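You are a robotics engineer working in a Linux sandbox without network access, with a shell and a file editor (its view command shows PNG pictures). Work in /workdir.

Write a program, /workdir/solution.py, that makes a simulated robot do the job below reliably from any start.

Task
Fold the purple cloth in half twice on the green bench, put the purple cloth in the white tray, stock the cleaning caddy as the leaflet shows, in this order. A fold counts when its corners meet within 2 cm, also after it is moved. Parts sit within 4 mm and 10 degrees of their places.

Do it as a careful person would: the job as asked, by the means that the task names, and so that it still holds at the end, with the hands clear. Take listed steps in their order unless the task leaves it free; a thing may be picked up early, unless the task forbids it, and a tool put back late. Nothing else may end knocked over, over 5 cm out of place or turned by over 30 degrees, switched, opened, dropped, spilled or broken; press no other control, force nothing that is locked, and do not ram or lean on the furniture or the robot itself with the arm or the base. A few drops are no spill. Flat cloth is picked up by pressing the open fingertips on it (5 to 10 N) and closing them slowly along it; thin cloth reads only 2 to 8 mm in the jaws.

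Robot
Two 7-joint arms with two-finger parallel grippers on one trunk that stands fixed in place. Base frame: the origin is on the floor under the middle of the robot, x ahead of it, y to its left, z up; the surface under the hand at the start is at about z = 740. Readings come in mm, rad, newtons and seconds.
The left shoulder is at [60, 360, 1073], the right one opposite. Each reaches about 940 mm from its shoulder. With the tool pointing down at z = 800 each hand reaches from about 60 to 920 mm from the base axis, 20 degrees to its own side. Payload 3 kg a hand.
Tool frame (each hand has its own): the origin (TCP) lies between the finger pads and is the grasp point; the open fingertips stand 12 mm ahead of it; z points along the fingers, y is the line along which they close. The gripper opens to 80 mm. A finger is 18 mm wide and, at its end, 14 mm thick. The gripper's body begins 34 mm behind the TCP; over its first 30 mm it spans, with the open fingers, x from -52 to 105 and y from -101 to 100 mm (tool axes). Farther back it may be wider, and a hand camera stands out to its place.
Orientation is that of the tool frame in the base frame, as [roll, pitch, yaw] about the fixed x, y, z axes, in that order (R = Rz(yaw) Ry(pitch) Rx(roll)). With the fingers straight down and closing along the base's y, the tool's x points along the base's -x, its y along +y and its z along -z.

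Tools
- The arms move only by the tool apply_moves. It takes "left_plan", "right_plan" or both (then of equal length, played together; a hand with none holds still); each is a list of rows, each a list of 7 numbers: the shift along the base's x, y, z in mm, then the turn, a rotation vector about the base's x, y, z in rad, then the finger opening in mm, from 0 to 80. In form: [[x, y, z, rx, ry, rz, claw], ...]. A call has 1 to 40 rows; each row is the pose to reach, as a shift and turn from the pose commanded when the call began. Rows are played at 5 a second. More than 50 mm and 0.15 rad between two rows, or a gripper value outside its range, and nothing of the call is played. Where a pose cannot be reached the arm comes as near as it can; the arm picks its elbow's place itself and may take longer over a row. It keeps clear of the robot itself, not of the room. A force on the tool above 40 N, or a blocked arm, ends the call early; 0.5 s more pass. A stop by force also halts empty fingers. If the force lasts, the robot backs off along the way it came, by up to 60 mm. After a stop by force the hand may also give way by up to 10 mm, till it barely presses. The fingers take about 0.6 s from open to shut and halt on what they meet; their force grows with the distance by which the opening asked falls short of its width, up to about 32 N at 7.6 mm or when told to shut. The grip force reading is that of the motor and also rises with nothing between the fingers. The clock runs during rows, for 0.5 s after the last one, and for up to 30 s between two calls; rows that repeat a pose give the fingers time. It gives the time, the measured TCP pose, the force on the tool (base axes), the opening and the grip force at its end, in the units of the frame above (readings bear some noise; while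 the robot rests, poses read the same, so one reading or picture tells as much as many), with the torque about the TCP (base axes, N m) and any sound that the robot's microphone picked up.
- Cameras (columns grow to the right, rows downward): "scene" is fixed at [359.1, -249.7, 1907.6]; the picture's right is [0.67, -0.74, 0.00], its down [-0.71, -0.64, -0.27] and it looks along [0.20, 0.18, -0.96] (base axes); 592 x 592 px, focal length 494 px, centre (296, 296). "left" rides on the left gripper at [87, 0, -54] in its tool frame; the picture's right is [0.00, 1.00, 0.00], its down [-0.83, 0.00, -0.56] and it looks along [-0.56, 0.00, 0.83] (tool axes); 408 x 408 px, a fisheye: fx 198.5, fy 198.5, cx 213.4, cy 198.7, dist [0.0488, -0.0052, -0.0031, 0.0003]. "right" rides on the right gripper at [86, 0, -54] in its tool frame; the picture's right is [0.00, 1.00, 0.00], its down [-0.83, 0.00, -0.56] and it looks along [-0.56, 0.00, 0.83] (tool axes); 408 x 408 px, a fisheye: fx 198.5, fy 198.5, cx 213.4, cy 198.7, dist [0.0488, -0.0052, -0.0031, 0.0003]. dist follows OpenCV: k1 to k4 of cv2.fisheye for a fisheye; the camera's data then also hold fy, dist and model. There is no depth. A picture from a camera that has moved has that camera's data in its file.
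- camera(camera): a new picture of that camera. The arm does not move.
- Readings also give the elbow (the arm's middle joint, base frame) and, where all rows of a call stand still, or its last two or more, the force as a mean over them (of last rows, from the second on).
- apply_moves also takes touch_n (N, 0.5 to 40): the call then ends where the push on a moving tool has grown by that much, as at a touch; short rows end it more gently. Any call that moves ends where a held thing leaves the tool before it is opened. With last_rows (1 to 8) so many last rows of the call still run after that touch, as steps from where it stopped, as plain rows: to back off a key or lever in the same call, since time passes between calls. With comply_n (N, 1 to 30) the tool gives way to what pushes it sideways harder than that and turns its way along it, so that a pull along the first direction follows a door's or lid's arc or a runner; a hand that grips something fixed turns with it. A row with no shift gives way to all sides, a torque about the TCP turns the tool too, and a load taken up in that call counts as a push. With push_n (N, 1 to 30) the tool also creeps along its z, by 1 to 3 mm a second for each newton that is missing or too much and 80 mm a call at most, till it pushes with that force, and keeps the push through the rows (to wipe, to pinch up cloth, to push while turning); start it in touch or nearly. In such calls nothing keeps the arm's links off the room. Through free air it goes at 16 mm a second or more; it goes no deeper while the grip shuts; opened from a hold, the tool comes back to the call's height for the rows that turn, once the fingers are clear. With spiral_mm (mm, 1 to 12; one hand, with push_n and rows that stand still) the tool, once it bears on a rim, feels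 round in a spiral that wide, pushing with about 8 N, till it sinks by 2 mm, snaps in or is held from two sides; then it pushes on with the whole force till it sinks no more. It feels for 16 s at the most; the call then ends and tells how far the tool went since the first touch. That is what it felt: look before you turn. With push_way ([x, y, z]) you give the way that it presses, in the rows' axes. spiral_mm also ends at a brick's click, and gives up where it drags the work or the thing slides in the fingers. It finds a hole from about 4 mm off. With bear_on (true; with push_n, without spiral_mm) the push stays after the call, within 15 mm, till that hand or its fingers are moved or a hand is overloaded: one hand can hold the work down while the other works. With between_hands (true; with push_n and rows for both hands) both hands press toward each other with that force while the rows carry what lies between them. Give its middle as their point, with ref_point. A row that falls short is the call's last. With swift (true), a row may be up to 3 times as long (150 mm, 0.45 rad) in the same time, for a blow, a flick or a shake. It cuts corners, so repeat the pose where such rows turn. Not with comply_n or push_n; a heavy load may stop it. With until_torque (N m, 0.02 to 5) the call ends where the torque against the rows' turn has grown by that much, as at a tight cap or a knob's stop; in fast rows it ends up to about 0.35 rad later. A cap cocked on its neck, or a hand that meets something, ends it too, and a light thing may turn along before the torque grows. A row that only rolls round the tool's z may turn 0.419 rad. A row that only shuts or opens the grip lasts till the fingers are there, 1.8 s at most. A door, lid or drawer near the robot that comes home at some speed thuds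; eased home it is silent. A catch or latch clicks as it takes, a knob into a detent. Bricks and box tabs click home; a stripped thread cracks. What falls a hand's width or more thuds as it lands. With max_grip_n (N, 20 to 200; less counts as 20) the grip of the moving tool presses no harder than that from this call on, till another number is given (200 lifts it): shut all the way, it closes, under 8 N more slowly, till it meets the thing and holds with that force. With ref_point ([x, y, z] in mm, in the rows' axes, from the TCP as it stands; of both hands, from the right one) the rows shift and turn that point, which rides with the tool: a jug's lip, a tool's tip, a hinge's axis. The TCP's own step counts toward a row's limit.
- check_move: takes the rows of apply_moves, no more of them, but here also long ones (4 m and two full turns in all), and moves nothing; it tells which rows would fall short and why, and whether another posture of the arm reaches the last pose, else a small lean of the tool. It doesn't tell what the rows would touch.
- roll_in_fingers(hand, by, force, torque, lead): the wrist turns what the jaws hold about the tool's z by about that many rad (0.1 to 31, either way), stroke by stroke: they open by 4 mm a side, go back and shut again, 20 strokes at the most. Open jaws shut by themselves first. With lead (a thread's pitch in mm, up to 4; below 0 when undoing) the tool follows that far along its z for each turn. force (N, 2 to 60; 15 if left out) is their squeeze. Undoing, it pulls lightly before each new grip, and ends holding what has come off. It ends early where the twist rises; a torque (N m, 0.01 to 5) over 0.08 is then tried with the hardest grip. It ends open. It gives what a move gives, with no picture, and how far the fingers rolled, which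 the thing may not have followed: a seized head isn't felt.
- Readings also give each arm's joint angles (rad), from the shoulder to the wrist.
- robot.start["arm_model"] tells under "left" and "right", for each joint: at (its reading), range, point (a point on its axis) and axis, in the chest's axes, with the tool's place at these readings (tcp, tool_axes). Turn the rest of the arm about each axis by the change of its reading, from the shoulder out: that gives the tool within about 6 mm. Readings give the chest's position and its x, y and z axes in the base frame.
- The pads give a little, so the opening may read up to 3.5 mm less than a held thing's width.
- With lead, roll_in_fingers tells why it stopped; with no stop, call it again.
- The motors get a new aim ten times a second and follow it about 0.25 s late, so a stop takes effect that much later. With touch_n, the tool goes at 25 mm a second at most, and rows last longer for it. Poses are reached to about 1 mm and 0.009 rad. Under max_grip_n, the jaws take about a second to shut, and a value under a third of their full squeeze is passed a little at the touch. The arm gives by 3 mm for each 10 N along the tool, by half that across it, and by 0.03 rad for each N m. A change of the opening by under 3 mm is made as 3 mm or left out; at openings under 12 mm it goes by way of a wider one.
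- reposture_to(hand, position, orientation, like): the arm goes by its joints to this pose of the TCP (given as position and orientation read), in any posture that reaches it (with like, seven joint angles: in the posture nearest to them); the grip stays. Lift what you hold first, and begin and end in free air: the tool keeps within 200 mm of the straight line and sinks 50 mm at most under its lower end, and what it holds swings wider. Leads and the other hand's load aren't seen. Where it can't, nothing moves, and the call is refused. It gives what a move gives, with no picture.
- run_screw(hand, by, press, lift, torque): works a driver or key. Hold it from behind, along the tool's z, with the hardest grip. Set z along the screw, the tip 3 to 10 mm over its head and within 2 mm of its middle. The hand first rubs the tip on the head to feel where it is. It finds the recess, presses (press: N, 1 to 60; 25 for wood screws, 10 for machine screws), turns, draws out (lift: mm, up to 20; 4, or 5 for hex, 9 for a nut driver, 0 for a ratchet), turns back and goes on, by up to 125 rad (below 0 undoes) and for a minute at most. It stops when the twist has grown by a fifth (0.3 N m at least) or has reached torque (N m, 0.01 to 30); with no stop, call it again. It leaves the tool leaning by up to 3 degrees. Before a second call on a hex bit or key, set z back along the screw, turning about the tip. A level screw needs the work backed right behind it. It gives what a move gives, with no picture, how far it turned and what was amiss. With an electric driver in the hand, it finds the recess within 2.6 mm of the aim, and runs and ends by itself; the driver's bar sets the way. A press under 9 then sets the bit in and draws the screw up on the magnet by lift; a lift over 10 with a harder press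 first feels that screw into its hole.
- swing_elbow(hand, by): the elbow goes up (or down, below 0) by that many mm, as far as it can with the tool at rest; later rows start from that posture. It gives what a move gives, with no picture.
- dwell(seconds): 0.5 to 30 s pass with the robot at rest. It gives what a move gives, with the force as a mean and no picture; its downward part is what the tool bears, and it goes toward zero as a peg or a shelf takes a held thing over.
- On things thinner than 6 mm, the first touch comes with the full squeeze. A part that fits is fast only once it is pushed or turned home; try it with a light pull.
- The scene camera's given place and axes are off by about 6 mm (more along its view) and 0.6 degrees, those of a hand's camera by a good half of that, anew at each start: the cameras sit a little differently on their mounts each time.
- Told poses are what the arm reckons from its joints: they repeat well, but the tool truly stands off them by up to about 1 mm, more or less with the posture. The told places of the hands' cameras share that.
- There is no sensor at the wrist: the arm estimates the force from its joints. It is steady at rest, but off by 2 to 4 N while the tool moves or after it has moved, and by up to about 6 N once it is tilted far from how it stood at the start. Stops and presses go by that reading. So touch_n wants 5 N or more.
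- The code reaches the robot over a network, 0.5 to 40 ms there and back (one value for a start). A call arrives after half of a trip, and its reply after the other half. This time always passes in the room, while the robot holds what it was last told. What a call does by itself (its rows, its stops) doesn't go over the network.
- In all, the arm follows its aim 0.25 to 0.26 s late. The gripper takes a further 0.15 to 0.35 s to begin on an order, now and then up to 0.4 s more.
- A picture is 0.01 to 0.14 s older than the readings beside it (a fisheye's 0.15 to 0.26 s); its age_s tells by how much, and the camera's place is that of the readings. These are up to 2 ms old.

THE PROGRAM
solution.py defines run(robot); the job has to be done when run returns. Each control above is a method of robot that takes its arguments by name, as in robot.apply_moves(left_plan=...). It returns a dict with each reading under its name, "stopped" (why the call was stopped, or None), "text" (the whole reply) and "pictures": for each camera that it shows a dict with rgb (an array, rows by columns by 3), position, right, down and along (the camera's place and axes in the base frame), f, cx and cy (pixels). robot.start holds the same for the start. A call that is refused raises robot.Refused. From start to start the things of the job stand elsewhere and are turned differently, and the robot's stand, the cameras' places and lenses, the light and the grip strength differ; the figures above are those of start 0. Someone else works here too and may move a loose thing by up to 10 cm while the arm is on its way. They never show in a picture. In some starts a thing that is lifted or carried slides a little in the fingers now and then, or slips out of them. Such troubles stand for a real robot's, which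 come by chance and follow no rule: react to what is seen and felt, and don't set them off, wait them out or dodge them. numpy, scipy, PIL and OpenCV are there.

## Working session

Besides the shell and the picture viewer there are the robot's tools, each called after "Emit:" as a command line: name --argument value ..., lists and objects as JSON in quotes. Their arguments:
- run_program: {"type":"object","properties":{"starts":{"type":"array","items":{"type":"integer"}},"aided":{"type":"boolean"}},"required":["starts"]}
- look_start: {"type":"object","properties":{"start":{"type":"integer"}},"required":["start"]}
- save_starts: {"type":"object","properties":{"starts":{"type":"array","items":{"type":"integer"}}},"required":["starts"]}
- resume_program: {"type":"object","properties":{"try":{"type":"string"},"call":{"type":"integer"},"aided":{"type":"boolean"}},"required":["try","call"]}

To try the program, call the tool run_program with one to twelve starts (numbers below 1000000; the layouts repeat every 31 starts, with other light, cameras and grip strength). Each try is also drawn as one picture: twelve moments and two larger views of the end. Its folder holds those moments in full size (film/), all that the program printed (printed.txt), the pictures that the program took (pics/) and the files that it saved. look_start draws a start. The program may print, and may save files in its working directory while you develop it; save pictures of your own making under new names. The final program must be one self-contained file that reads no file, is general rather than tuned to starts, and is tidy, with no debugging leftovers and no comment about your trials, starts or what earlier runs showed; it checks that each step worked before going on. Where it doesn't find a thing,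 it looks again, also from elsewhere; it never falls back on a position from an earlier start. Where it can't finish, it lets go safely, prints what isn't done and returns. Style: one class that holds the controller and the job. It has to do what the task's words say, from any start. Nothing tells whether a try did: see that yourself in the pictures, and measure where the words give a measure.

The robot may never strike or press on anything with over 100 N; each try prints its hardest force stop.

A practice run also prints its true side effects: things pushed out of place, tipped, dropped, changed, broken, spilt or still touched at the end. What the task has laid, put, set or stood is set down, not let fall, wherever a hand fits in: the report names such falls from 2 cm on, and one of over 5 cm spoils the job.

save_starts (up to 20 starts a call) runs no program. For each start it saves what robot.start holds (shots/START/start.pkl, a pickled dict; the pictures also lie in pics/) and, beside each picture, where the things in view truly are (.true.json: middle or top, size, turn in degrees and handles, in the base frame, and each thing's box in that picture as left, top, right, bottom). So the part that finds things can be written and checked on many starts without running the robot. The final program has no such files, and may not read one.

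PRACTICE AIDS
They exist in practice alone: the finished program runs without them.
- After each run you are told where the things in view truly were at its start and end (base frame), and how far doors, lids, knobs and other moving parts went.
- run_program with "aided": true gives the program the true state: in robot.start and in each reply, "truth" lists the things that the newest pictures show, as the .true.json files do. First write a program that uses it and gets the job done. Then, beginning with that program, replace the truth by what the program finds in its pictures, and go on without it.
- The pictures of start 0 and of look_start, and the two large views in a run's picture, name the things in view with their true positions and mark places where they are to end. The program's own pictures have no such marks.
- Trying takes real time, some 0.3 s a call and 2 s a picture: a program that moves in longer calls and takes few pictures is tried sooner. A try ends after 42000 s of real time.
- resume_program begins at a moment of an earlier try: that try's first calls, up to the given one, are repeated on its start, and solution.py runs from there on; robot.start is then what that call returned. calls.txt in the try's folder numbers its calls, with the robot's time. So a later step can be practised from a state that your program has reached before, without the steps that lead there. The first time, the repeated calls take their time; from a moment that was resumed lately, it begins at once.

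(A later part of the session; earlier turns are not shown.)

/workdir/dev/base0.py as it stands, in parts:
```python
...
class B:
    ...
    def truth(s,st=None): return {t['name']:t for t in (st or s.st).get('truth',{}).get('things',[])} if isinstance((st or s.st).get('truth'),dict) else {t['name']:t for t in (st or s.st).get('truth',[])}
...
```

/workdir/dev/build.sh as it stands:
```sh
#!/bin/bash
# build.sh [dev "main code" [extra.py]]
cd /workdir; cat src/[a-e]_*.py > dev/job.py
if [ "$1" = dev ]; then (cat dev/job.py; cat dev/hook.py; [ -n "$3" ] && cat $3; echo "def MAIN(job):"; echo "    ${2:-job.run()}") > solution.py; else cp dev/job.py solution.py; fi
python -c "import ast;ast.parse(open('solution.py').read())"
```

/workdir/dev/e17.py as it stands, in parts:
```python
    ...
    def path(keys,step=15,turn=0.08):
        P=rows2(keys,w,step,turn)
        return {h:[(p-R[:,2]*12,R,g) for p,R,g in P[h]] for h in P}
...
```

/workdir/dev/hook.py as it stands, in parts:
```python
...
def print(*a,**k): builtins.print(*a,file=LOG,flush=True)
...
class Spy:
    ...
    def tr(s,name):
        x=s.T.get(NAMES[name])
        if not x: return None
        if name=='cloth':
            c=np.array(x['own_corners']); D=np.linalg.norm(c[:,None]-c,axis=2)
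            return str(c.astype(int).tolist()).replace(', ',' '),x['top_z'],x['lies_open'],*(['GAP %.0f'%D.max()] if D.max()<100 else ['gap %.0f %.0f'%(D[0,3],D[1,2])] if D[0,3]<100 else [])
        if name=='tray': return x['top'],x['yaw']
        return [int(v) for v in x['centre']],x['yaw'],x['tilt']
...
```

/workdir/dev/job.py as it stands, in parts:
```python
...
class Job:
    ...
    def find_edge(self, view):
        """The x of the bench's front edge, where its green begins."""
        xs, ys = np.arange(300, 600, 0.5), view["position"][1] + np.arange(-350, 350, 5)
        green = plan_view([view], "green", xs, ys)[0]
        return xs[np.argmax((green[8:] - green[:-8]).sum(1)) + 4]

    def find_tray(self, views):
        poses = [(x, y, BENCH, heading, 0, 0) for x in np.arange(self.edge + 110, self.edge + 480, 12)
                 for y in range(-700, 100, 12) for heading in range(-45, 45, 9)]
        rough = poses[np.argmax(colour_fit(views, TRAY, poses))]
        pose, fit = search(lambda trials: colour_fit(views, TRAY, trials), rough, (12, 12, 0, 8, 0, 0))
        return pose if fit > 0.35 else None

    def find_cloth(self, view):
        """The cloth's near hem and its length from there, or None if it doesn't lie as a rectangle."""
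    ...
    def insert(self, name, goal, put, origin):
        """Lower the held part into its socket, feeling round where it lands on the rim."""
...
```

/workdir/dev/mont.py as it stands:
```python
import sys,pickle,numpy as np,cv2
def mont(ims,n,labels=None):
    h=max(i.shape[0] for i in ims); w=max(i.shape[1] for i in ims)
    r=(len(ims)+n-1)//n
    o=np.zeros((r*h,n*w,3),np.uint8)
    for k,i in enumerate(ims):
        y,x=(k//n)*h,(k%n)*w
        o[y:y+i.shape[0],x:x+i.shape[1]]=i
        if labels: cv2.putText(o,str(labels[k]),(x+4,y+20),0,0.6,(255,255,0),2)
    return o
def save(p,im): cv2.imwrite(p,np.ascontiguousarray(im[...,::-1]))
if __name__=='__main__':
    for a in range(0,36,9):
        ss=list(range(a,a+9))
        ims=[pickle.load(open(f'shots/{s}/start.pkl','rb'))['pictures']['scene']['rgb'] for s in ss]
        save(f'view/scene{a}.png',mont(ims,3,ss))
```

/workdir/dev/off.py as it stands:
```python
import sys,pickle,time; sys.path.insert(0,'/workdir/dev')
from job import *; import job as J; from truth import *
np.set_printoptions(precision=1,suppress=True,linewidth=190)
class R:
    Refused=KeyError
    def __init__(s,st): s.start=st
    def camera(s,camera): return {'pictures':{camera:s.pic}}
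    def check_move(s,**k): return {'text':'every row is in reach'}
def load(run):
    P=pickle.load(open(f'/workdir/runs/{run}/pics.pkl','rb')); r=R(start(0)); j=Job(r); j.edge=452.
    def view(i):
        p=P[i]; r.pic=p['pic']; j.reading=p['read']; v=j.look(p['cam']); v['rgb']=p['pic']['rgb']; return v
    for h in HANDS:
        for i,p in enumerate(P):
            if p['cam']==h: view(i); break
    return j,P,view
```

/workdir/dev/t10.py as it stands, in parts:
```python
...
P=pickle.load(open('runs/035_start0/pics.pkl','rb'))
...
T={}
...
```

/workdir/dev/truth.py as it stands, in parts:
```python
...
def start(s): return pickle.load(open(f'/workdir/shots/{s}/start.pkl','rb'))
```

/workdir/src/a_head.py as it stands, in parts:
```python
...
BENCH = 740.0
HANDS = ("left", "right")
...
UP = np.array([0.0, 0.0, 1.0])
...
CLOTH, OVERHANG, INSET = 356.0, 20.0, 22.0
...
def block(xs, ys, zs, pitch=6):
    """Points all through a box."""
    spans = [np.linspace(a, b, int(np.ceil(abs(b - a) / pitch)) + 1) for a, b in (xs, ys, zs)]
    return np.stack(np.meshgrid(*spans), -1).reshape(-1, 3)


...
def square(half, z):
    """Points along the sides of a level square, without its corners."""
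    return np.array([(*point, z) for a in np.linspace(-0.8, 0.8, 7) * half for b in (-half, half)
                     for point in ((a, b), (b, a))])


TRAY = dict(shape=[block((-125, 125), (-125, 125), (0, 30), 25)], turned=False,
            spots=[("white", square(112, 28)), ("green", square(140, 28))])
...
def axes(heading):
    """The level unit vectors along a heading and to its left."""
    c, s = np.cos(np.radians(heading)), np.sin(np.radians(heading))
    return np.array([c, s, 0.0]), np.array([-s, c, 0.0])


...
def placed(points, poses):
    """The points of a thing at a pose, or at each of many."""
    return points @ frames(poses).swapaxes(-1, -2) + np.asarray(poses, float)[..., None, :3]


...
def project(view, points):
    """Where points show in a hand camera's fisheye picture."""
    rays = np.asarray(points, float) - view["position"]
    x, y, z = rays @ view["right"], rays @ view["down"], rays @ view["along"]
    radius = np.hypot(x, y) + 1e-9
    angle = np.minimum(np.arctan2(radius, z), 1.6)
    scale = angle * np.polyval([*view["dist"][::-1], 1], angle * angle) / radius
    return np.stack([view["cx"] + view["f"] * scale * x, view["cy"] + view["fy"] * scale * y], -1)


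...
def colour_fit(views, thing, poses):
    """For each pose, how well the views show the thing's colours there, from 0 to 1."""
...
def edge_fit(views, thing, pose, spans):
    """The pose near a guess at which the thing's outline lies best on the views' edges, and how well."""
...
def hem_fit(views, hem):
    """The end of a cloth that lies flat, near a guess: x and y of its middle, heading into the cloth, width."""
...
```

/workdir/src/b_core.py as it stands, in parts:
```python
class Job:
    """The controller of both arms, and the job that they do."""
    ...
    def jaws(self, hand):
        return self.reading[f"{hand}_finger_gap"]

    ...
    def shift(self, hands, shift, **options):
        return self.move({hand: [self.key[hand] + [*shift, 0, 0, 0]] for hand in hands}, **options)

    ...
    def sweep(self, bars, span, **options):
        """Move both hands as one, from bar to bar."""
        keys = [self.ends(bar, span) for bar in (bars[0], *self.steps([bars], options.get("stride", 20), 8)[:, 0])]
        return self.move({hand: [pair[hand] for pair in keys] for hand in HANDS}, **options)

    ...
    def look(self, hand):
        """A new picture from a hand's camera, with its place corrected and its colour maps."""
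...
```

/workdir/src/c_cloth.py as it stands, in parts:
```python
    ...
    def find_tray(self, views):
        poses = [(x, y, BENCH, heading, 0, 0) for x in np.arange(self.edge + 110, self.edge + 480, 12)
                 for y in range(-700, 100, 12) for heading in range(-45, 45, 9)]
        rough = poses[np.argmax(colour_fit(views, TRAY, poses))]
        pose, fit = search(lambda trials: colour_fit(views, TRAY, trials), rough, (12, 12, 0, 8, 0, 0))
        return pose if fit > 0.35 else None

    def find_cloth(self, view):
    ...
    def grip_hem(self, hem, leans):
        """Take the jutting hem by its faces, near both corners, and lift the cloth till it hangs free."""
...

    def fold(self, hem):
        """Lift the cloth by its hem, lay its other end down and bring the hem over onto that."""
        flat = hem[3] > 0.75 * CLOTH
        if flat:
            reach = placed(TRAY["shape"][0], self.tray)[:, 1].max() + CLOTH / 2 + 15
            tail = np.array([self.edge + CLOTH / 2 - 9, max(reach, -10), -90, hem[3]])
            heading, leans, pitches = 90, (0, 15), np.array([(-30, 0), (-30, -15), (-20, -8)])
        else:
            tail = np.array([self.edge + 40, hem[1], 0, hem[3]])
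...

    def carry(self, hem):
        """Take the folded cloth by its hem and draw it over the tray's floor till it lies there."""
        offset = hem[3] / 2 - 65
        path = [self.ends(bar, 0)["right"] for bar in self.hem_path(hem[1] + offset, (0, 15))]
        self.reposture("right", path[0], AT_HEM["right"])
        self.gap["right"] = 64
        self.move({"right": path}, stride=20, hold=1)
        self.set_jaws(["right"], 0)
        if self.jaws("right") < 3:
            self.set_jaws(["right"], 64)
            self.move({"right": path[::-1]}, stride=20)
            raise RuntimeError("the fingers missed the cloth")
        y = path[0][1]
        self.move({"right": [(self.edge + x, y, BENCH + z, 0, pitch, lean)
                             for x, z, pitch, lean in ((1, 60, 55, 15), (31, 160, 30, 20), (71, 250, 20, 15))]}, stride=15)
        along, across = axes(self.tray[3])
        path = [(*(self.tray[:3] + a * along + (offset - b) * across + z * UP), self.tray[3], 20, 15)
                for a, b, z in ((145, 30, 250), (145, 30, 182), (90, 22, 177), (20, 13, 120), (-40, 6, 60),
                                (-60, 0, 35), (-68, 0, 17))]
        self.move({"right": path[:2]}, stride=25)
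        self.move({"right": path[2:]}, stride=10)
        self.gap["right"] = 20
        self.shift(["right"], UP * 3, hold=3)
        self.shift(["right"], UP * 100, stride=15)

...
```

Emit:
run_program --starts '[0,20,26]' --aided true

```text
start 0: the program ran to its end; ended at 176 s after 95 calls; force stops 0; side effects: none; picture: runs/042_start0/film.png
truly, at the start (base frame, mm): purple cloth middle [683.0, -84.0, 741.0], its own corners [[472.0, 55.0, 741.0], [542.0, -293.0, 741.0], [891.0, -219.0, 741.0], [823.0, 120.0, 741.0]], 100% lying open; green bench top [797.0, 283.0, 740.0], turned -90.0 degrees; tray top [625.0, -454.0, 744.0], turned -109.0 degrees; teal mister middle [757.0, 320.0, 794.0], turned -142.0 degrees; red dust blower middle [660.0, 394.0, 799.0], turned 12.0 degrees; yellow lens brush middle [721.0, 376.0, 792.0], turned -72.0 degrees; blue swab tube middle [675.0, 146.0, 781.0], turned 41.0 degrees; orange squeegee middle [726.0, 232.0, 771.0], turned -53.0 degrees; white mister cap middle [857.0, 288.0, 753.0], turned 81.0 degrees; cleaning caddy middle [547.0, 288.0, 757.0], turned -90.0 degrees; brass thumb nut middle [599.0, 538.0, 753.0], turned -90.0 degrees; brass thumb nut middle [547.0, 578.0, 753.0], turned -90.0 degrees
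truly, at the end (base frame, mm): purple cloth middle [625.0, -438.0, 749.0], its own corners [[557.0, -341.0, 750.0], [564.0, -343.0, 745.0], [551.0, -341.0, 746.0], [552.0, -342.0, 748.0]], 26% lying open; green bench top [797.0, 283.0, 740.0], turned -90.0 degrees; tray top [625.0, -454.0, 744.0], turned -109.0 degrees; teal mister middle [757.0, 320.0, 794.0], turned -142.0 degrees; red dust blower middle [660.0, 394.0, 799.0], turned 12.0 degrees; yellow lens brush middle [721.0, 376.0, 792.0], turned -72.0 degrees; blue swab tube middle [675.0, 146.0, 781.0], turned 41.0 degrees; orange squeegee middle [726.0, 232.0, 771.0], turned -53.0 degrees; white mister cap middle [857.0, 288.0, 753.0], turned 81.0 degrees; cleaning caddy middle [547.0, 288.0, 757.0], turned -90.0 degrees; brass thumb nut middle [599.0, 538.0, 753.0], turned -90.0 degrees; brass thumb nut middle [547.0, 578.0, 753.0], turned -90.0 degrees; brass thumb nut middle [599.0, 618.0, 753.0], turned -90.0 degrees; clamp rest middle [652.0, 598.0, 746.0], turned -90.0 degrees; clear press plate middle [707.0, 598.0, 770.0], turned -90.0 degrees

start 20: the program ran to its end; ended at 187 s after 102 calls; force stops 0; side effects: none; picture: runs/042_start20/film.png
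truly, at the start (base frame, mm): purple cloth middle [675.0, 50.0, 741.0], its own corners [[480.0, 211.0, 741.0], [512.0, -142.0, 741.0], [867.0, -106.0, 741.0], [836.0, 238.0, 741.0]], 100% lying open; green bench top [797.0, 383.0, 740.0], turned -90.0 degrees; tray top [663.0, -347.0, 744.0], turned -87.0 degrees; teal mister middle [670.0, 481.0, 794.0], turned 55.0 degrees; red dust blower middle [767.0, 355.0, 799.0], turned 166.0 degrees; yellow lens brush middle [749.0, 420.0, 792.0], turned -100.0 degrees; blue swab tube middle [757.0, 459.0, 781.0], turned -94.0 degrees; orange squeegee middle [678.0, 305.0, 771.0], turned -31.0 degrees; white mister cap middle [866.0, 294.0, 753.0], turned 105.0 degrees; cleaning caddy middle [547.0, 388.0, 757.0], turned -90.0 degrees; brass thumb nut middle [599.0, 638.0, 753.0], turned -90.0 degrees; white tray middle [663.0, -347.0, 755.0], turned -87.0 degrees; brass thumb nut middle [547.0, 678.0, 753.0], turned -90.0 degrees; brass thumb nut middle [599.0, 718.0, 753.0], turned -90.0 degrees
truly, at the end (base frame, mm): purple cloth middle [666.0, -336.0, 747.0], its own corners [[574.0, -260.0, 751.0], [576.0, -265.0, 745.0], [567.0, -265.0, 746.0], [568.0, -266.0, 748.0]], 27% lying open; green bench top [797.0, 383.0, 740.0], turned -90.0 degrees; tray top [663.0, -347.0, 744.0], turned -87.0 degrees; teal mister middle [670.0, 481.0, 794.0], turned 55.0 degrees; red dust blower middle [767.0, 355.0, 799.0], turned 166.0 degrees; yellow lens brush middle [749.0, 420.0, 792.0], turned -100.0 degrees; blue swab tube middle [757.0, 459.0, 781.0], turned -94.0 degrees; orange squeegee middle [678.0, 305.0, 771.0], turned -31.0 degrees; white mister cap middle [866.0, 294.0, 753.0], turned 105.0 degrees; cleaning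 caddy middle [547.0, 388.0, 757.0], turned -90.0 degrees; white tray middle [663.0, -347.0, 755.0], turned -87.0 degrees; brass thumb nut middle [599.0, 638.0, 753.0], turned -90.0 degrees; brass thumb nut middle [547.0, 678.0, 753.0], turned -90.0 degrees

start 26: the program ran to its end; ended at 188 s after 102 calls; force stops 0; side effects: none; picture: runs/042_start26/film.png
truly, at the start (base frame, mm): purple cloth middle [676.0, -153.0, 741.0], its own corners [[463.0, -16.0, 741.0], [537.0, -364.0, 741.0], [886.0, -285.0, 741.0], [813.0, 53.0, 741.0]], 100% lying open; green bench top [797.0, 233.0, 740.0], turned -90.0 degrees; tray top [606.0, -501.0, 744.0], turned -95.0 degrees; teal mister middle [834.0, 162.0, 794.0], turned 148.0 degrees; red dust blower middle [832.0, 327.0, 799.0], turned 109.0 degrees; yellow lens brush middle [755.0, 203.0, 792.0], turned -116.0 degrees; blue swab tube middle [680.0, 191.0, 781.0], turned -157.0 degrees; orange squeegee middle [694.0, 127.0, 771.0], turned -53.0 degrees; white mister cap middle [762.0, 110.0, 753.0], turned -123.0 degrees; cleaning caddy middle [547.0, 238.0, 757.0], turned -90.0 degrees; brass thumb nut middle [599.0, 488.0, 753.0], turned -90.0 degrees; brass thumb nut middle [547.0, 528.0, 753.0], turned -90.0 degrees
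truly, at the end (base frame, mm): purple cloth middle [601.0, -480.0, 752.0], its own corners [[529.0, -392.0, 755.0], [528.0, -401.0, 746.0], [538.0, -409.0, 745.0], [528.0, -389.0, 752.0]], 25% lying open; green bench top [797.0, 233.0, 740.0], turned -90.0 degrees; tray top [606.0, -501.0, 744.0], turned -95.0 degrees; teal mister middle [834.0, 162.0, 794.0], turned 148.0 degrees; red dust blower middle [832.0, 327.0, 799.0], turned 109.0 degrees; yellow lens brush middle [755.0, 203.0, 792.0], turned -116.0 degrees; blue swab tube middle [680.0, 191.0, 781.0], turned -157.0 degrees; orange squeegee middle [694.0, 127.0, 771.0], turned -53.0 degrees; white mister cap middle [762.0, 110.0, 753.0], turned -123.0 degrees; cleaning caddy middle [547.0, 238.0, 757.0], turned -90.0 degrees; brass thumb nut middle [599.0, 488.0, 753.0], turned -90.0 degrees; brass thumb nut middle [547.0, 528.0, 753.0], turned -90.0 degrees; brass thumb nut middle [599.0, 568.0, 753.0], turned -90.0 degrees; brass thumb nut middle [547.0, 608.0, 753.0], turned -90.0 degrees; clamp rest middle [652.0, 548.0, 746.0], turned -90.0 degrees; clear press plate middle [707.0, 548.0, 770.0], turned -90.0 degrees
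```

```bash
cd /workdir; for s in 0 20 26; do echo == $s; grep -v -E "find_edge|find_tray|mount" runs/042_start$s/log.txt | cut -c1-230 | head -32; done
```

```text
== 0
#4 t3 see_cloth  [[ 509.1 -118.9   11.6  352.7] 350.63] | true ('[[472 55 741] [542 -293 741] [891 -219 741] [823 120 741]]', 750.0, 1.0) jaws 80.0 80.0
#11 t14 slide  None | true ('[[465 93 741] [467 -262 741] [824 -255 741] [820 93 741]]', 749.0, 1.0) jaws 80.0 80.0
#18 t23 slide  None | true ('[[429 94 736] [431 -262 733] [784 -259 741] [785 88 741]]', 746.0, 0.99) jaws 80.0 80.0
#18 t23 bring_to_edge  [429.  -83.5   0.  354.4] | true ('[[429 94 736] [431 -262 733] [784 -259 741] [785 88 741]]', 746.0, 0.99) jaws 80.0 80.0
   repost right [ 469.  -238.7  900.     0.     0.    20. ] [0.42, -0.01, -0.03, 2.53, -0.45, 0.81, -0.84]
   repost left [469.   71.7 900.    0.    0.    0. ] [-0.12, 0.15, 0.73, 2.39, -0.17, 0.65, -0.84]
   tail [429.  -83.5   0.  354.4] -> [432.9 -82.7   0.5 353.1] 1.38
#25 t40 grip_hem  [[ 502.   -82.7 1108.     0.     0.     0.     0.    15. ] 310.38 16.25] | true ('[[503 93 1123] [500 -261 1121] [500 -259 763] [486 89 765]]', 1123.0, 0.07) jaws 2.0 2.0
   tail [618.  -10.  -90.  354.4] -> [615.9   0.1 -86.9 352.1] 0.89
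   tail [615.9   0.1 -86.9 352.1] -> [616.3   0.5 -86.  354.6] 0.81
#35 t62 fold  [616.3   0.5 -86.  354.6] | true ('[[441 -7 743] [794 22 744] [794 22 741] [441 -7 741]]', 752.0, 0.51, 'gap 2 3') jaws 30.0 30.0
#40 t73 see_cloth  [[447.6 -95.4   4.8 174.1] 354.36] | true ('[[441 -7 743] [794 22 744] [794 22 741] [441 -7 741]]', 752.0, 0.51, 'gap 2 3') jaws 79.6 79.6
#47 t82 slide  None | true ('[[466 1 743] [794 22 744] [794 22 741] [466 0 741]]', 767.0, 0.49, 'gap 2 3') jaws 79.6 79.6
#54 t91 slide  None | true ('[[430 1 737] [784 4 744] [784 4 741] [430 0 735]]', 750.0, 0.51, 'gap 2 3') jaws 79.6 79.6
#54 t91 bring_to_edge  [429.  -88.1   0.  175.6] | true ('[[430 1 737] [784 4 744] [784 4 741] [430 0 735]]', 750.0, 0.51, 'gap 2 3') jaws 79.6 79.6
   repost right [ 469.  -153.9  900.     0.     0.    20. ] [0.62, 0.09, -0.06, 2.39, -0.38, 0.89, -0.74]
   repost left [469.  -22.3 900.    0.    0.  -17.3] [-0.66, 0.97, 1.37, 2.24, -1.1, 0.77, -0.2]
   tail [429.  -88.1   0.  175.6] -> [430.2 -87.4  -0.4 173.3] 1.76
#61 t108 grip_hem  [[ 502.   -87.4 1108.     0.     0.     0.   -13.    15. ] 131.64 17.2] | true ('[[500 0 1120] [509 -5 765] [495 -1 764] [500 0 1119]]', 1122.0, 0.04, 'gap 1 15') jaws 2.7 2.7
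   tail [489.  -88.1   0.  175.6] -> [462.4 -89.3   2.3 174.8] 1.73
   tail [462.4 -89.3   2.3 174.8] -> [461.1 -89.    2.5 174.8] 1.4
#70 t124 fold  [461.1 -89.    2.5 174.8] | true ('[[452 -1 745] [466 -1 741] [453 -3 742] [449 -4 743]]', 762.0, 0.26, 'GAP 17') jaws 29.6 29.6
#75 t134 see_cloth  [[453.7 -91.1   2.9 176.8] 180.23] | true ('[[452 -1 745] [466 -1 741] [453 -3 742] [449 -4 743]]', 762.0, 0.26, 'GAP 17') jaws 80.0 80.0
#82 t143 slide  None | true ('[[429 1 745] [443 0 741] [430 -1 741] [427 -1 743]]', 762.0, 0.26, 'GAP 16') jaws 80.0 80.0
#82 t143 bring_to_edge  [428.  -86.6   0.  180.6] | true ('[[429 1 745] [443 0 741] [430 -1 741] [427 -1 743]]', 762.0, 0.26, 'GAP 16') jaws 80.0 80.0
   repost right [468.  -61.3 900.    0.    0.   20. ] [0.72, 0.23, -0.01, 2.19, -0.32, 0.98, -0.65]
#90 t170 carry  None | true ('[[557 -341 750] [564 -343 745] [551 -341 746] [552 -342 748]]', 767.0, 0.26, 'GAP 13') jaws 80.0 20.3
#95 t176 see_cloth  [[ 541.3 -427.1   -8.3  170. ] 185.49] | true ('[[557 -341 750] [564 -343 745] [551 -341 746] [552 -342 748]]', 767.0, 0.26, 'GAP 13') jaws 80.0 80.0
END t176 real 493 {'mister': ([757, 320, 794], -142.0, 0), 'cap': ([857, 288, 753], 81.0, 0), 'blower': ([660, 394, 799], 12.0, 0), 'brush': ([721, 376, 792], -72.0, 0), 'swab tube': ([675, 146, 781], 41.0, 0), 'squeegee': ([726, 
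== 20
#4 t3 see_cloth  [[498.3  31.4   4.9 350.8] 350.64] | true ('[[480 211 741] [512 -142 741] [867 -106 741] [836 238 741]]', 750.0, 1.0) jaws 80.0 80.0
#11 t13 slide  None | true ('[[465 224 741] [468 -132 741] [825 -122 741] [820 224 741]]', 751.0, 1.0) jaws 80.0 80.0
#18 t23 slide  None | true ('[[429 225 736] [430 -131 732] [783 -129 741] [785 219 741]]', 747.0, 0.99) jaws 80.0 80.0
#18 t23 bring_to_edge  [428.5  46.2   0.  354.9] | true ('[[429 225 736] [430 -131 732] [783 -129 741] [785 219 741]]', 747.0, 0.99) jaws 80.0 80.0
   repost right [ 468.5 -109.2  900.     0.     0.    20. ] [0.65, 0.15, -0.01, 2.29, -0.35, 0.93, -0.69]
   repost left [468.5 201.7 900.    0.    0.    0. ] [0.67, -0.04, -0.3, 2.59, -0.03, 0.59, -1.19]
   tail [428.5  46.2   0.  354.9] -> [432.4  50.3   0.3 351.1] 1.3
#25 t40 grip_hem  [[ 501.5   50.3 1108.     0.     0.     0.     0.    15. ] 310.88 16.19] | true ('[[501 224 1123] [499 -129 1123] [495 -129 765] [486 218 765]]', 1123.0, 0.07) jaws 2.0 2.0
   tail [617.5 -10.  -90.  354.9] -> [622.7  -5.1 -87.2 345.2] 0.89
   tail [622.7  -5.1 -87.2 345.2] -> [618.4  -5.7 -86.  355.1] 0.81
#35 t60 fold  [618.4  -5.7 -86.  355.1] | true ('[[445 -9 742] [799 18 744] [797 19 741] [443 -12 741]]', 754.0, 0.51, 'gap 4 4') jaws 30.0 30.0
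#40 t72 see_cloth  [[ 449.9 -100.8    5.2  177. ] 356.4] | true ('[[445 -9 742] [799 18 744] [797 19 741] [443 -12 741]]', 754.0, 0.51, 'gap 4 4') jaws 80.0 80.0
#47 t82 slide  None | true ('[[468 -2 743] [799 18 744] [797 19 741] [465 -5 741]]', 764.0, 0.49, 'gap 5 4') jaws 80.0 80.0
#54 t91 slide  None | true ('[[430 -2 739] [785 -1 744] [783 1 741] [430 -6 731]]', 752.0, 0.51, 'gap 9 4') jaws 80.0 80.0
#54 t91 bring_to_edge  [428.5 -92.8   0.  178.8] | true ('[[430 -2 739] [785 -1 744] [783 1 741] [430 -6 731]]', 752.0, 0.51, 'gap 9 4') jaws 80.0 80.0
   repost right [ 468.5 -160.2  900.     0.     0.    20. ] [0.65, 0.08, -0.1, 2.4, -0.38, 0.87, -0.75]
   repost left [468.5 -25.4 900.    0.    0.  -17.3] [-0.65, 0.96, 1.37, 2.24, -1.1, 0.77, -0.2]
   tail [428.5 -92.8   0.  178.8] -> [429.8 -92.   -0.9 174.8] 1.63
#61 t109 grip_hem  [[ 501.5  -92.  1108.     0.     0.     0.   -13.    15. ] 134.81 17.24] | true ('[[501 -2 1119] [506 -9 763] [494 -3 766] [500 -5 1117]]', 1122.0, 0.04, 'gap 4 14') jaws 2.7 2.7
   tail [488.5 -92.8   0.  178.8] -> [460.1 -94.6   2.8 175.4] 1.63
   tail [460.1 -94.6   2.8 175.4] -> [458.7 -95.5   4.  173.3] 1.29
#70 t124 fold  [458.7 -95.5   4.  173.3] | true ('[[448 -5 746] [455 -9 741] [443 -9 741] [444 -11 743]]', 762.0, 0.26, 'GAP 12') jaws 29.6 29.6
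#75 t135 see_cloth  [[449.6 -97.2   4.8 178.5] 181.95] | true ('[[448 -5 746] [455 -9 741] [443 -9 741] [444 -11 743]]', 762.0, 0.26, 'GAP 12') jaws 80.0 80.0
#82 t145 slide  None | true ('[[470 1 747] [476 -3 741] [465 -2 741] [466 -4 743]]', 761.0, 0.26, 'GAP 11') jaws 80.0 80.0
#89 t154 slide  None | true ('[[434 0 746] [440 -4 741] [429 -3 741] [429 -5 742]]', 761.0, 0.27, 'GAP 11') jaws 80.0 80.0
#89 t154 bring_to_edge  [428.5 -89.8   0.  182.4] | true ('[[434 0 746] [440 -4 741] [429 -3 741] [429 -5 742]]', 761.0, 0.27, 'GAP 11') jaws 80.0 80.0
   repost right [468.5 -63.6 900.    0.    0.   20. ] [0.71, 0.23, -0.0, 2.19, -0.32, 0.98, -0.65]
#97 t179 carry  None | true ('[[574 -260 751] [576 -265 745] [567 -265 746] [568 -266 748]]', 759.0, 0.27, 'GAP 10') jaws 80.0 20.3
#102 t187 see_cloth  [[ 581.3 -355.9    9.   178.5] 185.19] | true ('[[574 -260 751] [576 -265 745] [567 -265 746] [568 -266 748]]', 759.0, 0.27, 'GAP 10') jaws 80.0 80.0
END t187 real 514 {'mister': ([670, 481, 794], 55.0, 0), 'cap': ([866, 294, 753], 105.0, 0), 'blower': ([767, 355, 799], 166.0, 0), 'brush': ([749, 420, 792], -100.0, 0), 'swab tube': ([757, 459, 781], -94.0, 0), 'squeegee': ([678
== 26
#4 t4 see_cloth  [[ 500.9 -190.4   11.6  353.5] 350.92] | true ('[[463 -16 741] [537 -364 741] [886 -285 741] [813 53 741]]', 750.0, 1.0) jaws 79.9 79.9
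#11 t14 slide  None | true ('[[458 20 741] [471 -335 741] [827 -317 741] [812 33 741]]', 747.0, 1.0) jaws 79.9 79.9
#18 t24 slide  None | true ('[[429 24 736] [430 -332 731] [783 -328 741] [785 18 741]]', 749.0, 0.99) jaws 79.9 79.9
#18 t24 bring_to_edge  [ 426.  -154.8    0.   353.6] | true ('[[429 24 736] [430 -332 731] [783 -328 741] [785 18 741]]', 749.0, 0.99) jaws 79.9 79.9
   repost right [ 466.  -309.6  900.     0.     0.    20. ] [0.34, -0.07, -0.12, 2.62, -0.52, 0.75, -0.94]
   repost left [466.   0. 900.   0.   0.   0.] [0.07, 0.27, 0.66, 2.23, -0.26, 0.71, -0.66]
   tail [ 426.  -154.8    0.   353.6] -> [ 432.4 -154.7    0.2  358.9] 1.37
#25 t40 grip_hem  [[ 499.  -154.7 1108.     0.     0.     0.     0.    15. ] 309.64 15.78] | true ('[[499 23 1121] [499 -330 1120] [495 -330 762] [480 17 763]]', 1121.0, 0.07) jaws 1.9 1.9
   tail [615.  -10.  -90.  353.6] -> [616.2   9.8 -89.  346.4] 1.01
   tail [616.2   9.8 -89.  346.4] -> [611.2   9.3 -88.1 355.2] 0.86
#35 t61 fold  [611.2   9.3 -88.1 355.2] | true ('[[434 2 740] [787 13 743] [788 13 741] [435 5 739]]', 751.0, 0.52, 'gap 3 2') jaws 29.7 30.0
#40 t72 see_cloth  [[433.2 -83.6   0.5 173.8] 354.62] | true ('[[434 2 740] [787 13 743] [788 13 741] [435 5 739]]', 751.0, 0.52, 'gap 3 2') jaws 79.9 79.9
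#47 t82 slide  None | true ('[[465 2 742] [787 13 743] [788 13 741] [466 5 741]]', 771.0, 0.47, 'gap 3 2') jaws 79.9 79.9
#54 t91 slide  None | true ('[[430 5 737] [784 8 743] [785 7 741] [432 7 735]]', 751.0, 0.51, 'gap 3 2') jaws 79.9 79.9
#54 t91 bring_to_edge  [427.  -82.9   0.  175.2] | true ('[[430 5 737] [784 8 743] [785 7 741] [432 7 735]]', 751.0, 0.51, 'gap 3 2') jaws 79.9 79.9
   repost right [ 467.  -148.5  900.     0.     0.    20. ] [0.66, 0.1, -0.08, 2.38, -0.37, 0.89, -0.73]
   repost left [467.  -17.3 900.    0.    0.  -17.3] [-0.68, 0.96, 1.38, 2.25, -1.1, 0.78, -0.2]
   tail [427.  -82.9   0.  175.2] -> [429.5 -80.   -0.4 174.3] 1.63
#61 t108 grip_hem  [[ 500.  -80. 1108.    0.    0.    0.  -13.   15.] 131.16 16.93] | true ('[[500 4 1120] [501 6 765] [494 6 761] [499 6 1119]]', 1121.0, 0.04, 'gap 2 8') jaws 2.7 2.7
   tail [487.  -82.9   0.  175.2] -> [462.9 -81.5  -1.2 169.9] 0.81
   tail [462.9 -81.5  -1.2 169.9] -> [438.8 -72.2   1.4 147.1] 0.8
#70 t124 fold  [438.8 -72.2   1.4 147.1] | true ('[[431 11 745] [436 3 736] [439 -6 699] [431 14 739]]', 764.0, 0.25, 'GAP 50') jaws 29.7 29.7
#75 t135 see_cloth  [[426.9 -75.7   0.4 177.9] 172.07] | true ('[[431 11 745] [436 3 736] [439 -6 699] [431 14 739]]', 764.0, 0.25, 'GAP 50') jaws 79.9 79.4
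#82 t145 slide  None | true ('[[467 12 746] [467 2 741] [431 -4 727] [463 14 742]]', 763.0, 0.27, 'GAP 44') jaws 79.9 79.4
#89 t154 slide  None | true ('[[431 13 745] [434 3 735] [433 -3 698] [430 15 739]]', 763.0, 0.25, 'GAP 50') jaws 79.9 79.4
#89 t154 bring_to_edge  [426.  -75.1   0.  180. ] | true ('[[431 13 745] [434 3 735] [433 -3 698] [430 15 739]]', 763.0, 0.25, 'GAP 50') jaws 79.9 79.4
   repost right [466.  -50.1 900.    0.    0.   20. ] [0.73, 0.24, 0.0, 2.16, -0.31, 0.99, -0.64]
#97 t181 carry  None | true ('[[529 -392 755] [528 -401 746] [538 -409 745] [528 -389 752]]', 777.0, 0.25, 'GAP 23') jaws 79.9 20.0
#102 t188 see_cloth  [[ 512.7 -480.4   -5.6  166.9] 182.73] | true ('[[529 -392 755] [528 -401 746] [538 -409 745] [528 -389 752]]', 777.0, 0.25, 'GAP 23') jaws 79.9 79.4
END t188 real 525 {'mister': ([834, 162, 794], 148.0, 0), 'cap': ([762, 110, 753], -123.0, 0), 'blower': ([832, 327, 799], 109.0, 0), 'brush': ([755, 203, 792], -116.0, 0), 'swab tube': ([680, 191, 781], -157.0, 0), 'squeegee': ([
```

```bash
cd /workdir; cat > dev/pp.py <<'E'
import sys,pickle,glob; sys.path.insert(0,'/workdir/dev')
from mont import *; import cv2
# pp.py ncols scale run:idx,idx ...
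ims=[];names=[]
for a in sys.argv[3:]:
    run,sel=a.split(':',1); P=pickle.load(open(f'/workdir/runs/{run}/pics.pkl','rb'))
    for i in (eval('range(len(P))['+sel+']') if ':' in sel else eval('['+sel+']')):
        p=P[i]; ims.append(cv2.resize(p['pic']['rgb'][::-1,::-1],(int(408*float(sys.argv[2])),)*2,interpolation=cv2.INTER_CUBIC)); names.append(f"{run.split('start')[1]}:{i%len(P)} #{p['call']} {p['cam'][0]}")
save('/workdir/view/a.png',mont(ims,int(sys.argv[1]),names))
E
python dev/pp.py 4 0.85 042_start0:14,15,16,-1 042_start26:14,15,16,-1 042_start20:14,15,16,-1
```

```text
(no output)
```

View /workdir/view/a.png

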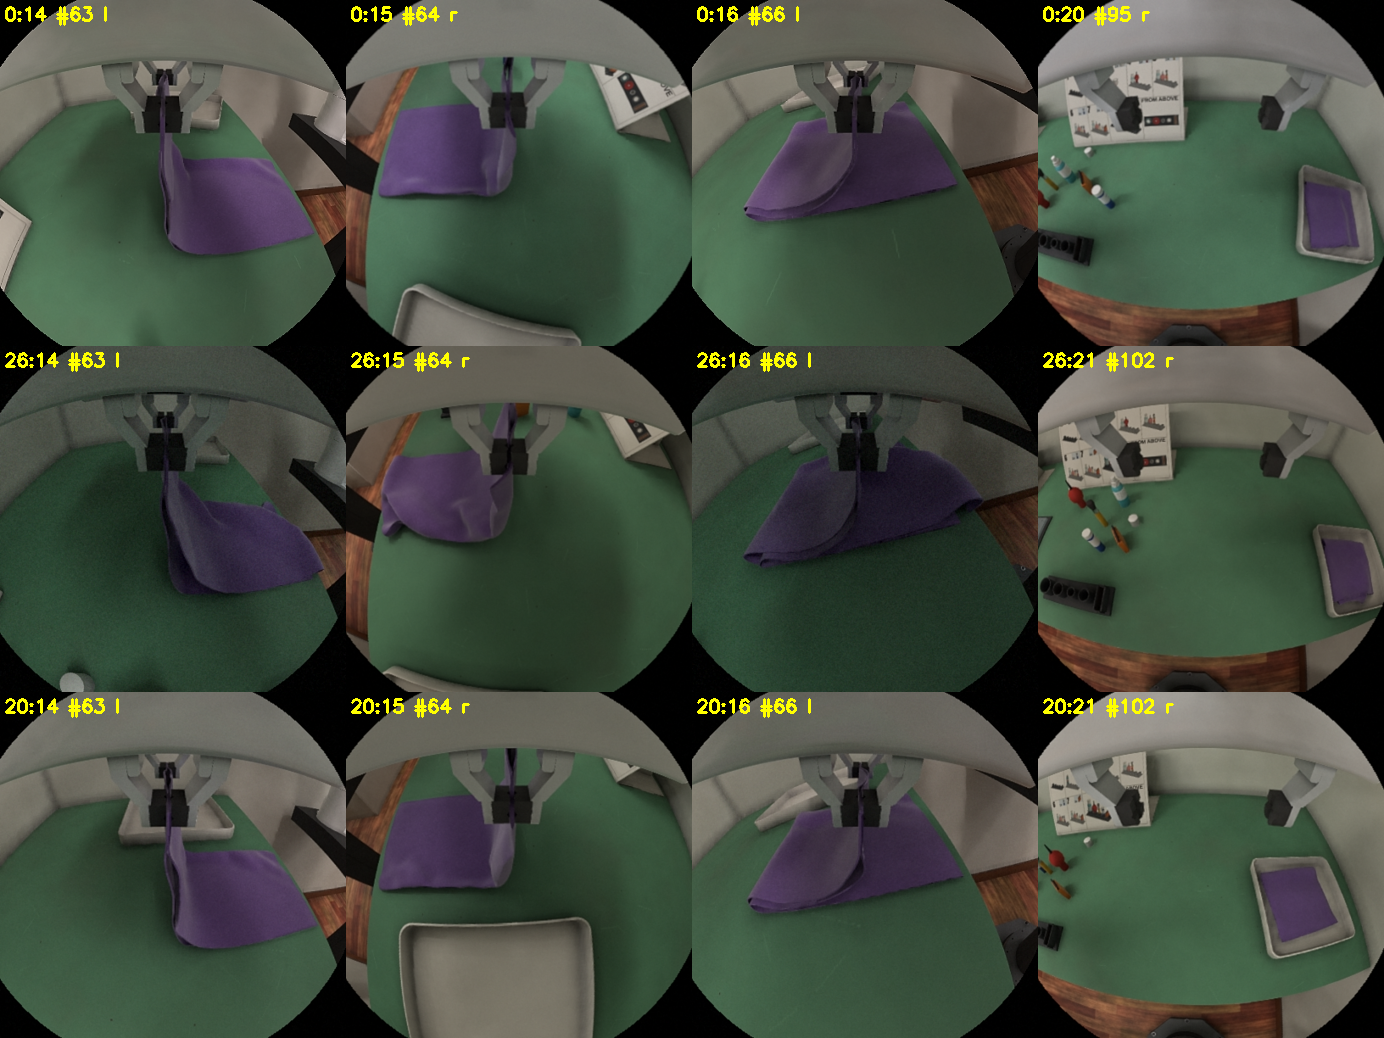

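```bash
cd /workdir; cat > dev/t14.py <<'E'
import sys; sys.path.insert(0,'/workdir/dev')
from off import *
E=[]
for s in range(40):
    st=start(s); r=R(st); j=Job(r); r.pic=st['pictures']['right']; v=j.look('right'); T=truth(s)
    j.edge=j.find_edge(v); t=time.time(); p=j.find_tray([v]); tr=T['tray']; c=j.find_cloth(v); C=np.array(T['purple cloth']['own_corners'])
    if p is None: print(s,'no tray',tr['top'],v['position']); continue
    f=colour_fit([v],TRAY,p)[0]
    e=np.r_[p[:2]-tr['top'][:2],(p[3]-tr['yaw']+45)%90-45]
    q=p
    for sp in (9,3): q,sc=edge_fit([v],TRAY,q,(sp,sp,0,sp/2,0,0))
    e2=np.r_[q[:2]-tr['top'][:2],(q[3]-tr['yaw']+45)%90-45]
    E.append(np.r_[j.edge,f*100,e,e2,(c[0][:2]-(C[0]+C[1])[:2]/2) if c else (99,99)])
    if not c: print(s,'no cloth')
E=np.array(E); print(E.mean(0)); print(E.std(0)); print(E.min(0)); print(E.max(0))
E
python - <<'E'
s=open('/workdir/src/a_head.py').read()
s=s.replace("TRAY = dict(shape=[block((-125, 125), (-125, 125), (0, 30), 25)], turned=False,","TRAY = dict(shape=[np.vstack([square(125, 30), square(121, 0)])], turned=False,")
open('/workdir/src/a_head.py','w').write(s)
E
bash dev/build.sh dev "job.put_cloth_away()"; python dev/t14.py
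```

```text
[447.6  88.7  -2.6   4.7  -0.1  -2.4   0.9   0.1   0.9  -0.8]
[ 1.1 11.6  5.7  5.2  2.3  1.9  2.2  0.4  1.2  1.6]
[445.   52.4 -12.7  -6.2  -6.   -7.   -5.9  -0.7  -2.1  -4.9]
[450.  100.    9.2  17.9   6.3   1.9   5.1   0.6   3.4   2.7]
```

```bash
cd /workdir; python - <<'E'
s=open('src/c_cloth.py').read()
s=s.replace('''        return pose if fit > 0.35 else None
''','''        for span in (10, 3):
            pose = edge_fit(views, TRAY, pose, (span, span, 0, span / 2, 0, 0))[0]
        return pose if fit > 0.35 else None
''')
a=s.index('    def fold('); b=s.index('    def carry(')
s=s[:a]+'''    def find_tail(self, guess):
        """Where the end of the held cloth lies on the bench."""
        if min(map(self.jaws, HANDS)) < 0.8:
            raise RuntimeError("the cloth left the fingers")
        seen, fit = hem_fit([self.look(hand) for hand in HANDS], guess)
        return seen if fit > 0.3 else guess

    def fold(self, hem):
        """Lift the cloth by its hem, lay its other end down and bring the hem over onto that.

        The open cloth is turned in the air, so that an end of its folded strip will face the robot.
        That strip is too stiff to be lowered on its end, and is drawn up over the bench's edge.
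        """
        if hem[3] > 0.75 * CLOTH:
            clear = placed(TRAY["shape"][0], self.tray)[:, 1].max() + CLOTH / 2 + 15
            tail, turn, leans = np.array([self.edge + CLOTH / 2 - 9, max(clear, -30), -90, hem[3]]), 180, (0, 15)
            way = [(-5, 368, -30, 0), (10, 334, -30, 0), (60, 270, -30, 0), (190, 150, -30, -15)]
            pitches, height = (-20, -8), 10
        else:
            tail, turn, leans = np.array([self.edge + 18, hem[1], 0, hem[3]]), 0, (-13, 15)
            way = [(along, z, 0, 0) for along, z in ((-72, 375), (-72, 300), (-7, 300), (53, 270), (133, 200),
                                                     (271, 140), (170, 143))]
            pitches, height = (18, 18), 14

        def bar(along, z, *pitch):
            return (*(np.append(tail[:2], BENCH + z) + along * axes(tail[2])[0]), tail[2] + turn, *pitch, *leans)

        hang, span, depth = self.grip_hem(hem, leans)
        path = [hang, *(bar(*step) for step in way)]
        self.sweep(path, span, stride=15, hold=2)
        tail = self.find_tail(tail)
        path = [path[-1], bar(115, 105, *way[-1][2:]), bar(60, 52, *pitches)]
        self.sweep(path, span, stride=12, hold=1)
        tail = self.find_tail(tail)
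        self.sweep([path[-1], bar(depth + 6, height + 6, *pitches), bar(depth, height, *pitches)], span, stride=10)
        self.gap = dict.fromkeys(HANDS, 30.0)
        self.shift(HANDS, UP * 5, hold=3)
        self.shift(HANDS, UP * 70, stride=15)
        return tail

'''+s[b:]
s=s.replace('''((145, 30, 250), (145, 30, 182), (90, 22, 177), (20, 13, 120), (-40, 6, 60),
                                (-60, 0, 35), (-68, 0, 17))]''','''((145, 40, 250), (145, 40, 182), (90, 32, 177), (20, 22, 120), (-40, 14, 60),
                                (-62, 9, 35), (-72, 8, 17))]''')
open('src/c_cloth.py','w').write(s)
E
cat > dev/cl.sh <<'E'
#!/bin/bash
# cl.sh N: cloth logs
for d in /workdir/runs/$1_start*; do echo "== $(basename $d)"; grep -E "^#.* (${2:-fold|carry}) |Looking|Error|#[0-9]+ t[0-9]+ \[|MOVED${3:+|$3}" $d/log.txt | sed "s/true ('//; s/jaws.*//" | cut -c1-200; done
E
chmod +x dev/cl.sh; bash dev/build.sh dev "job.put_cloth_away()"
```

```text
(no output)
```

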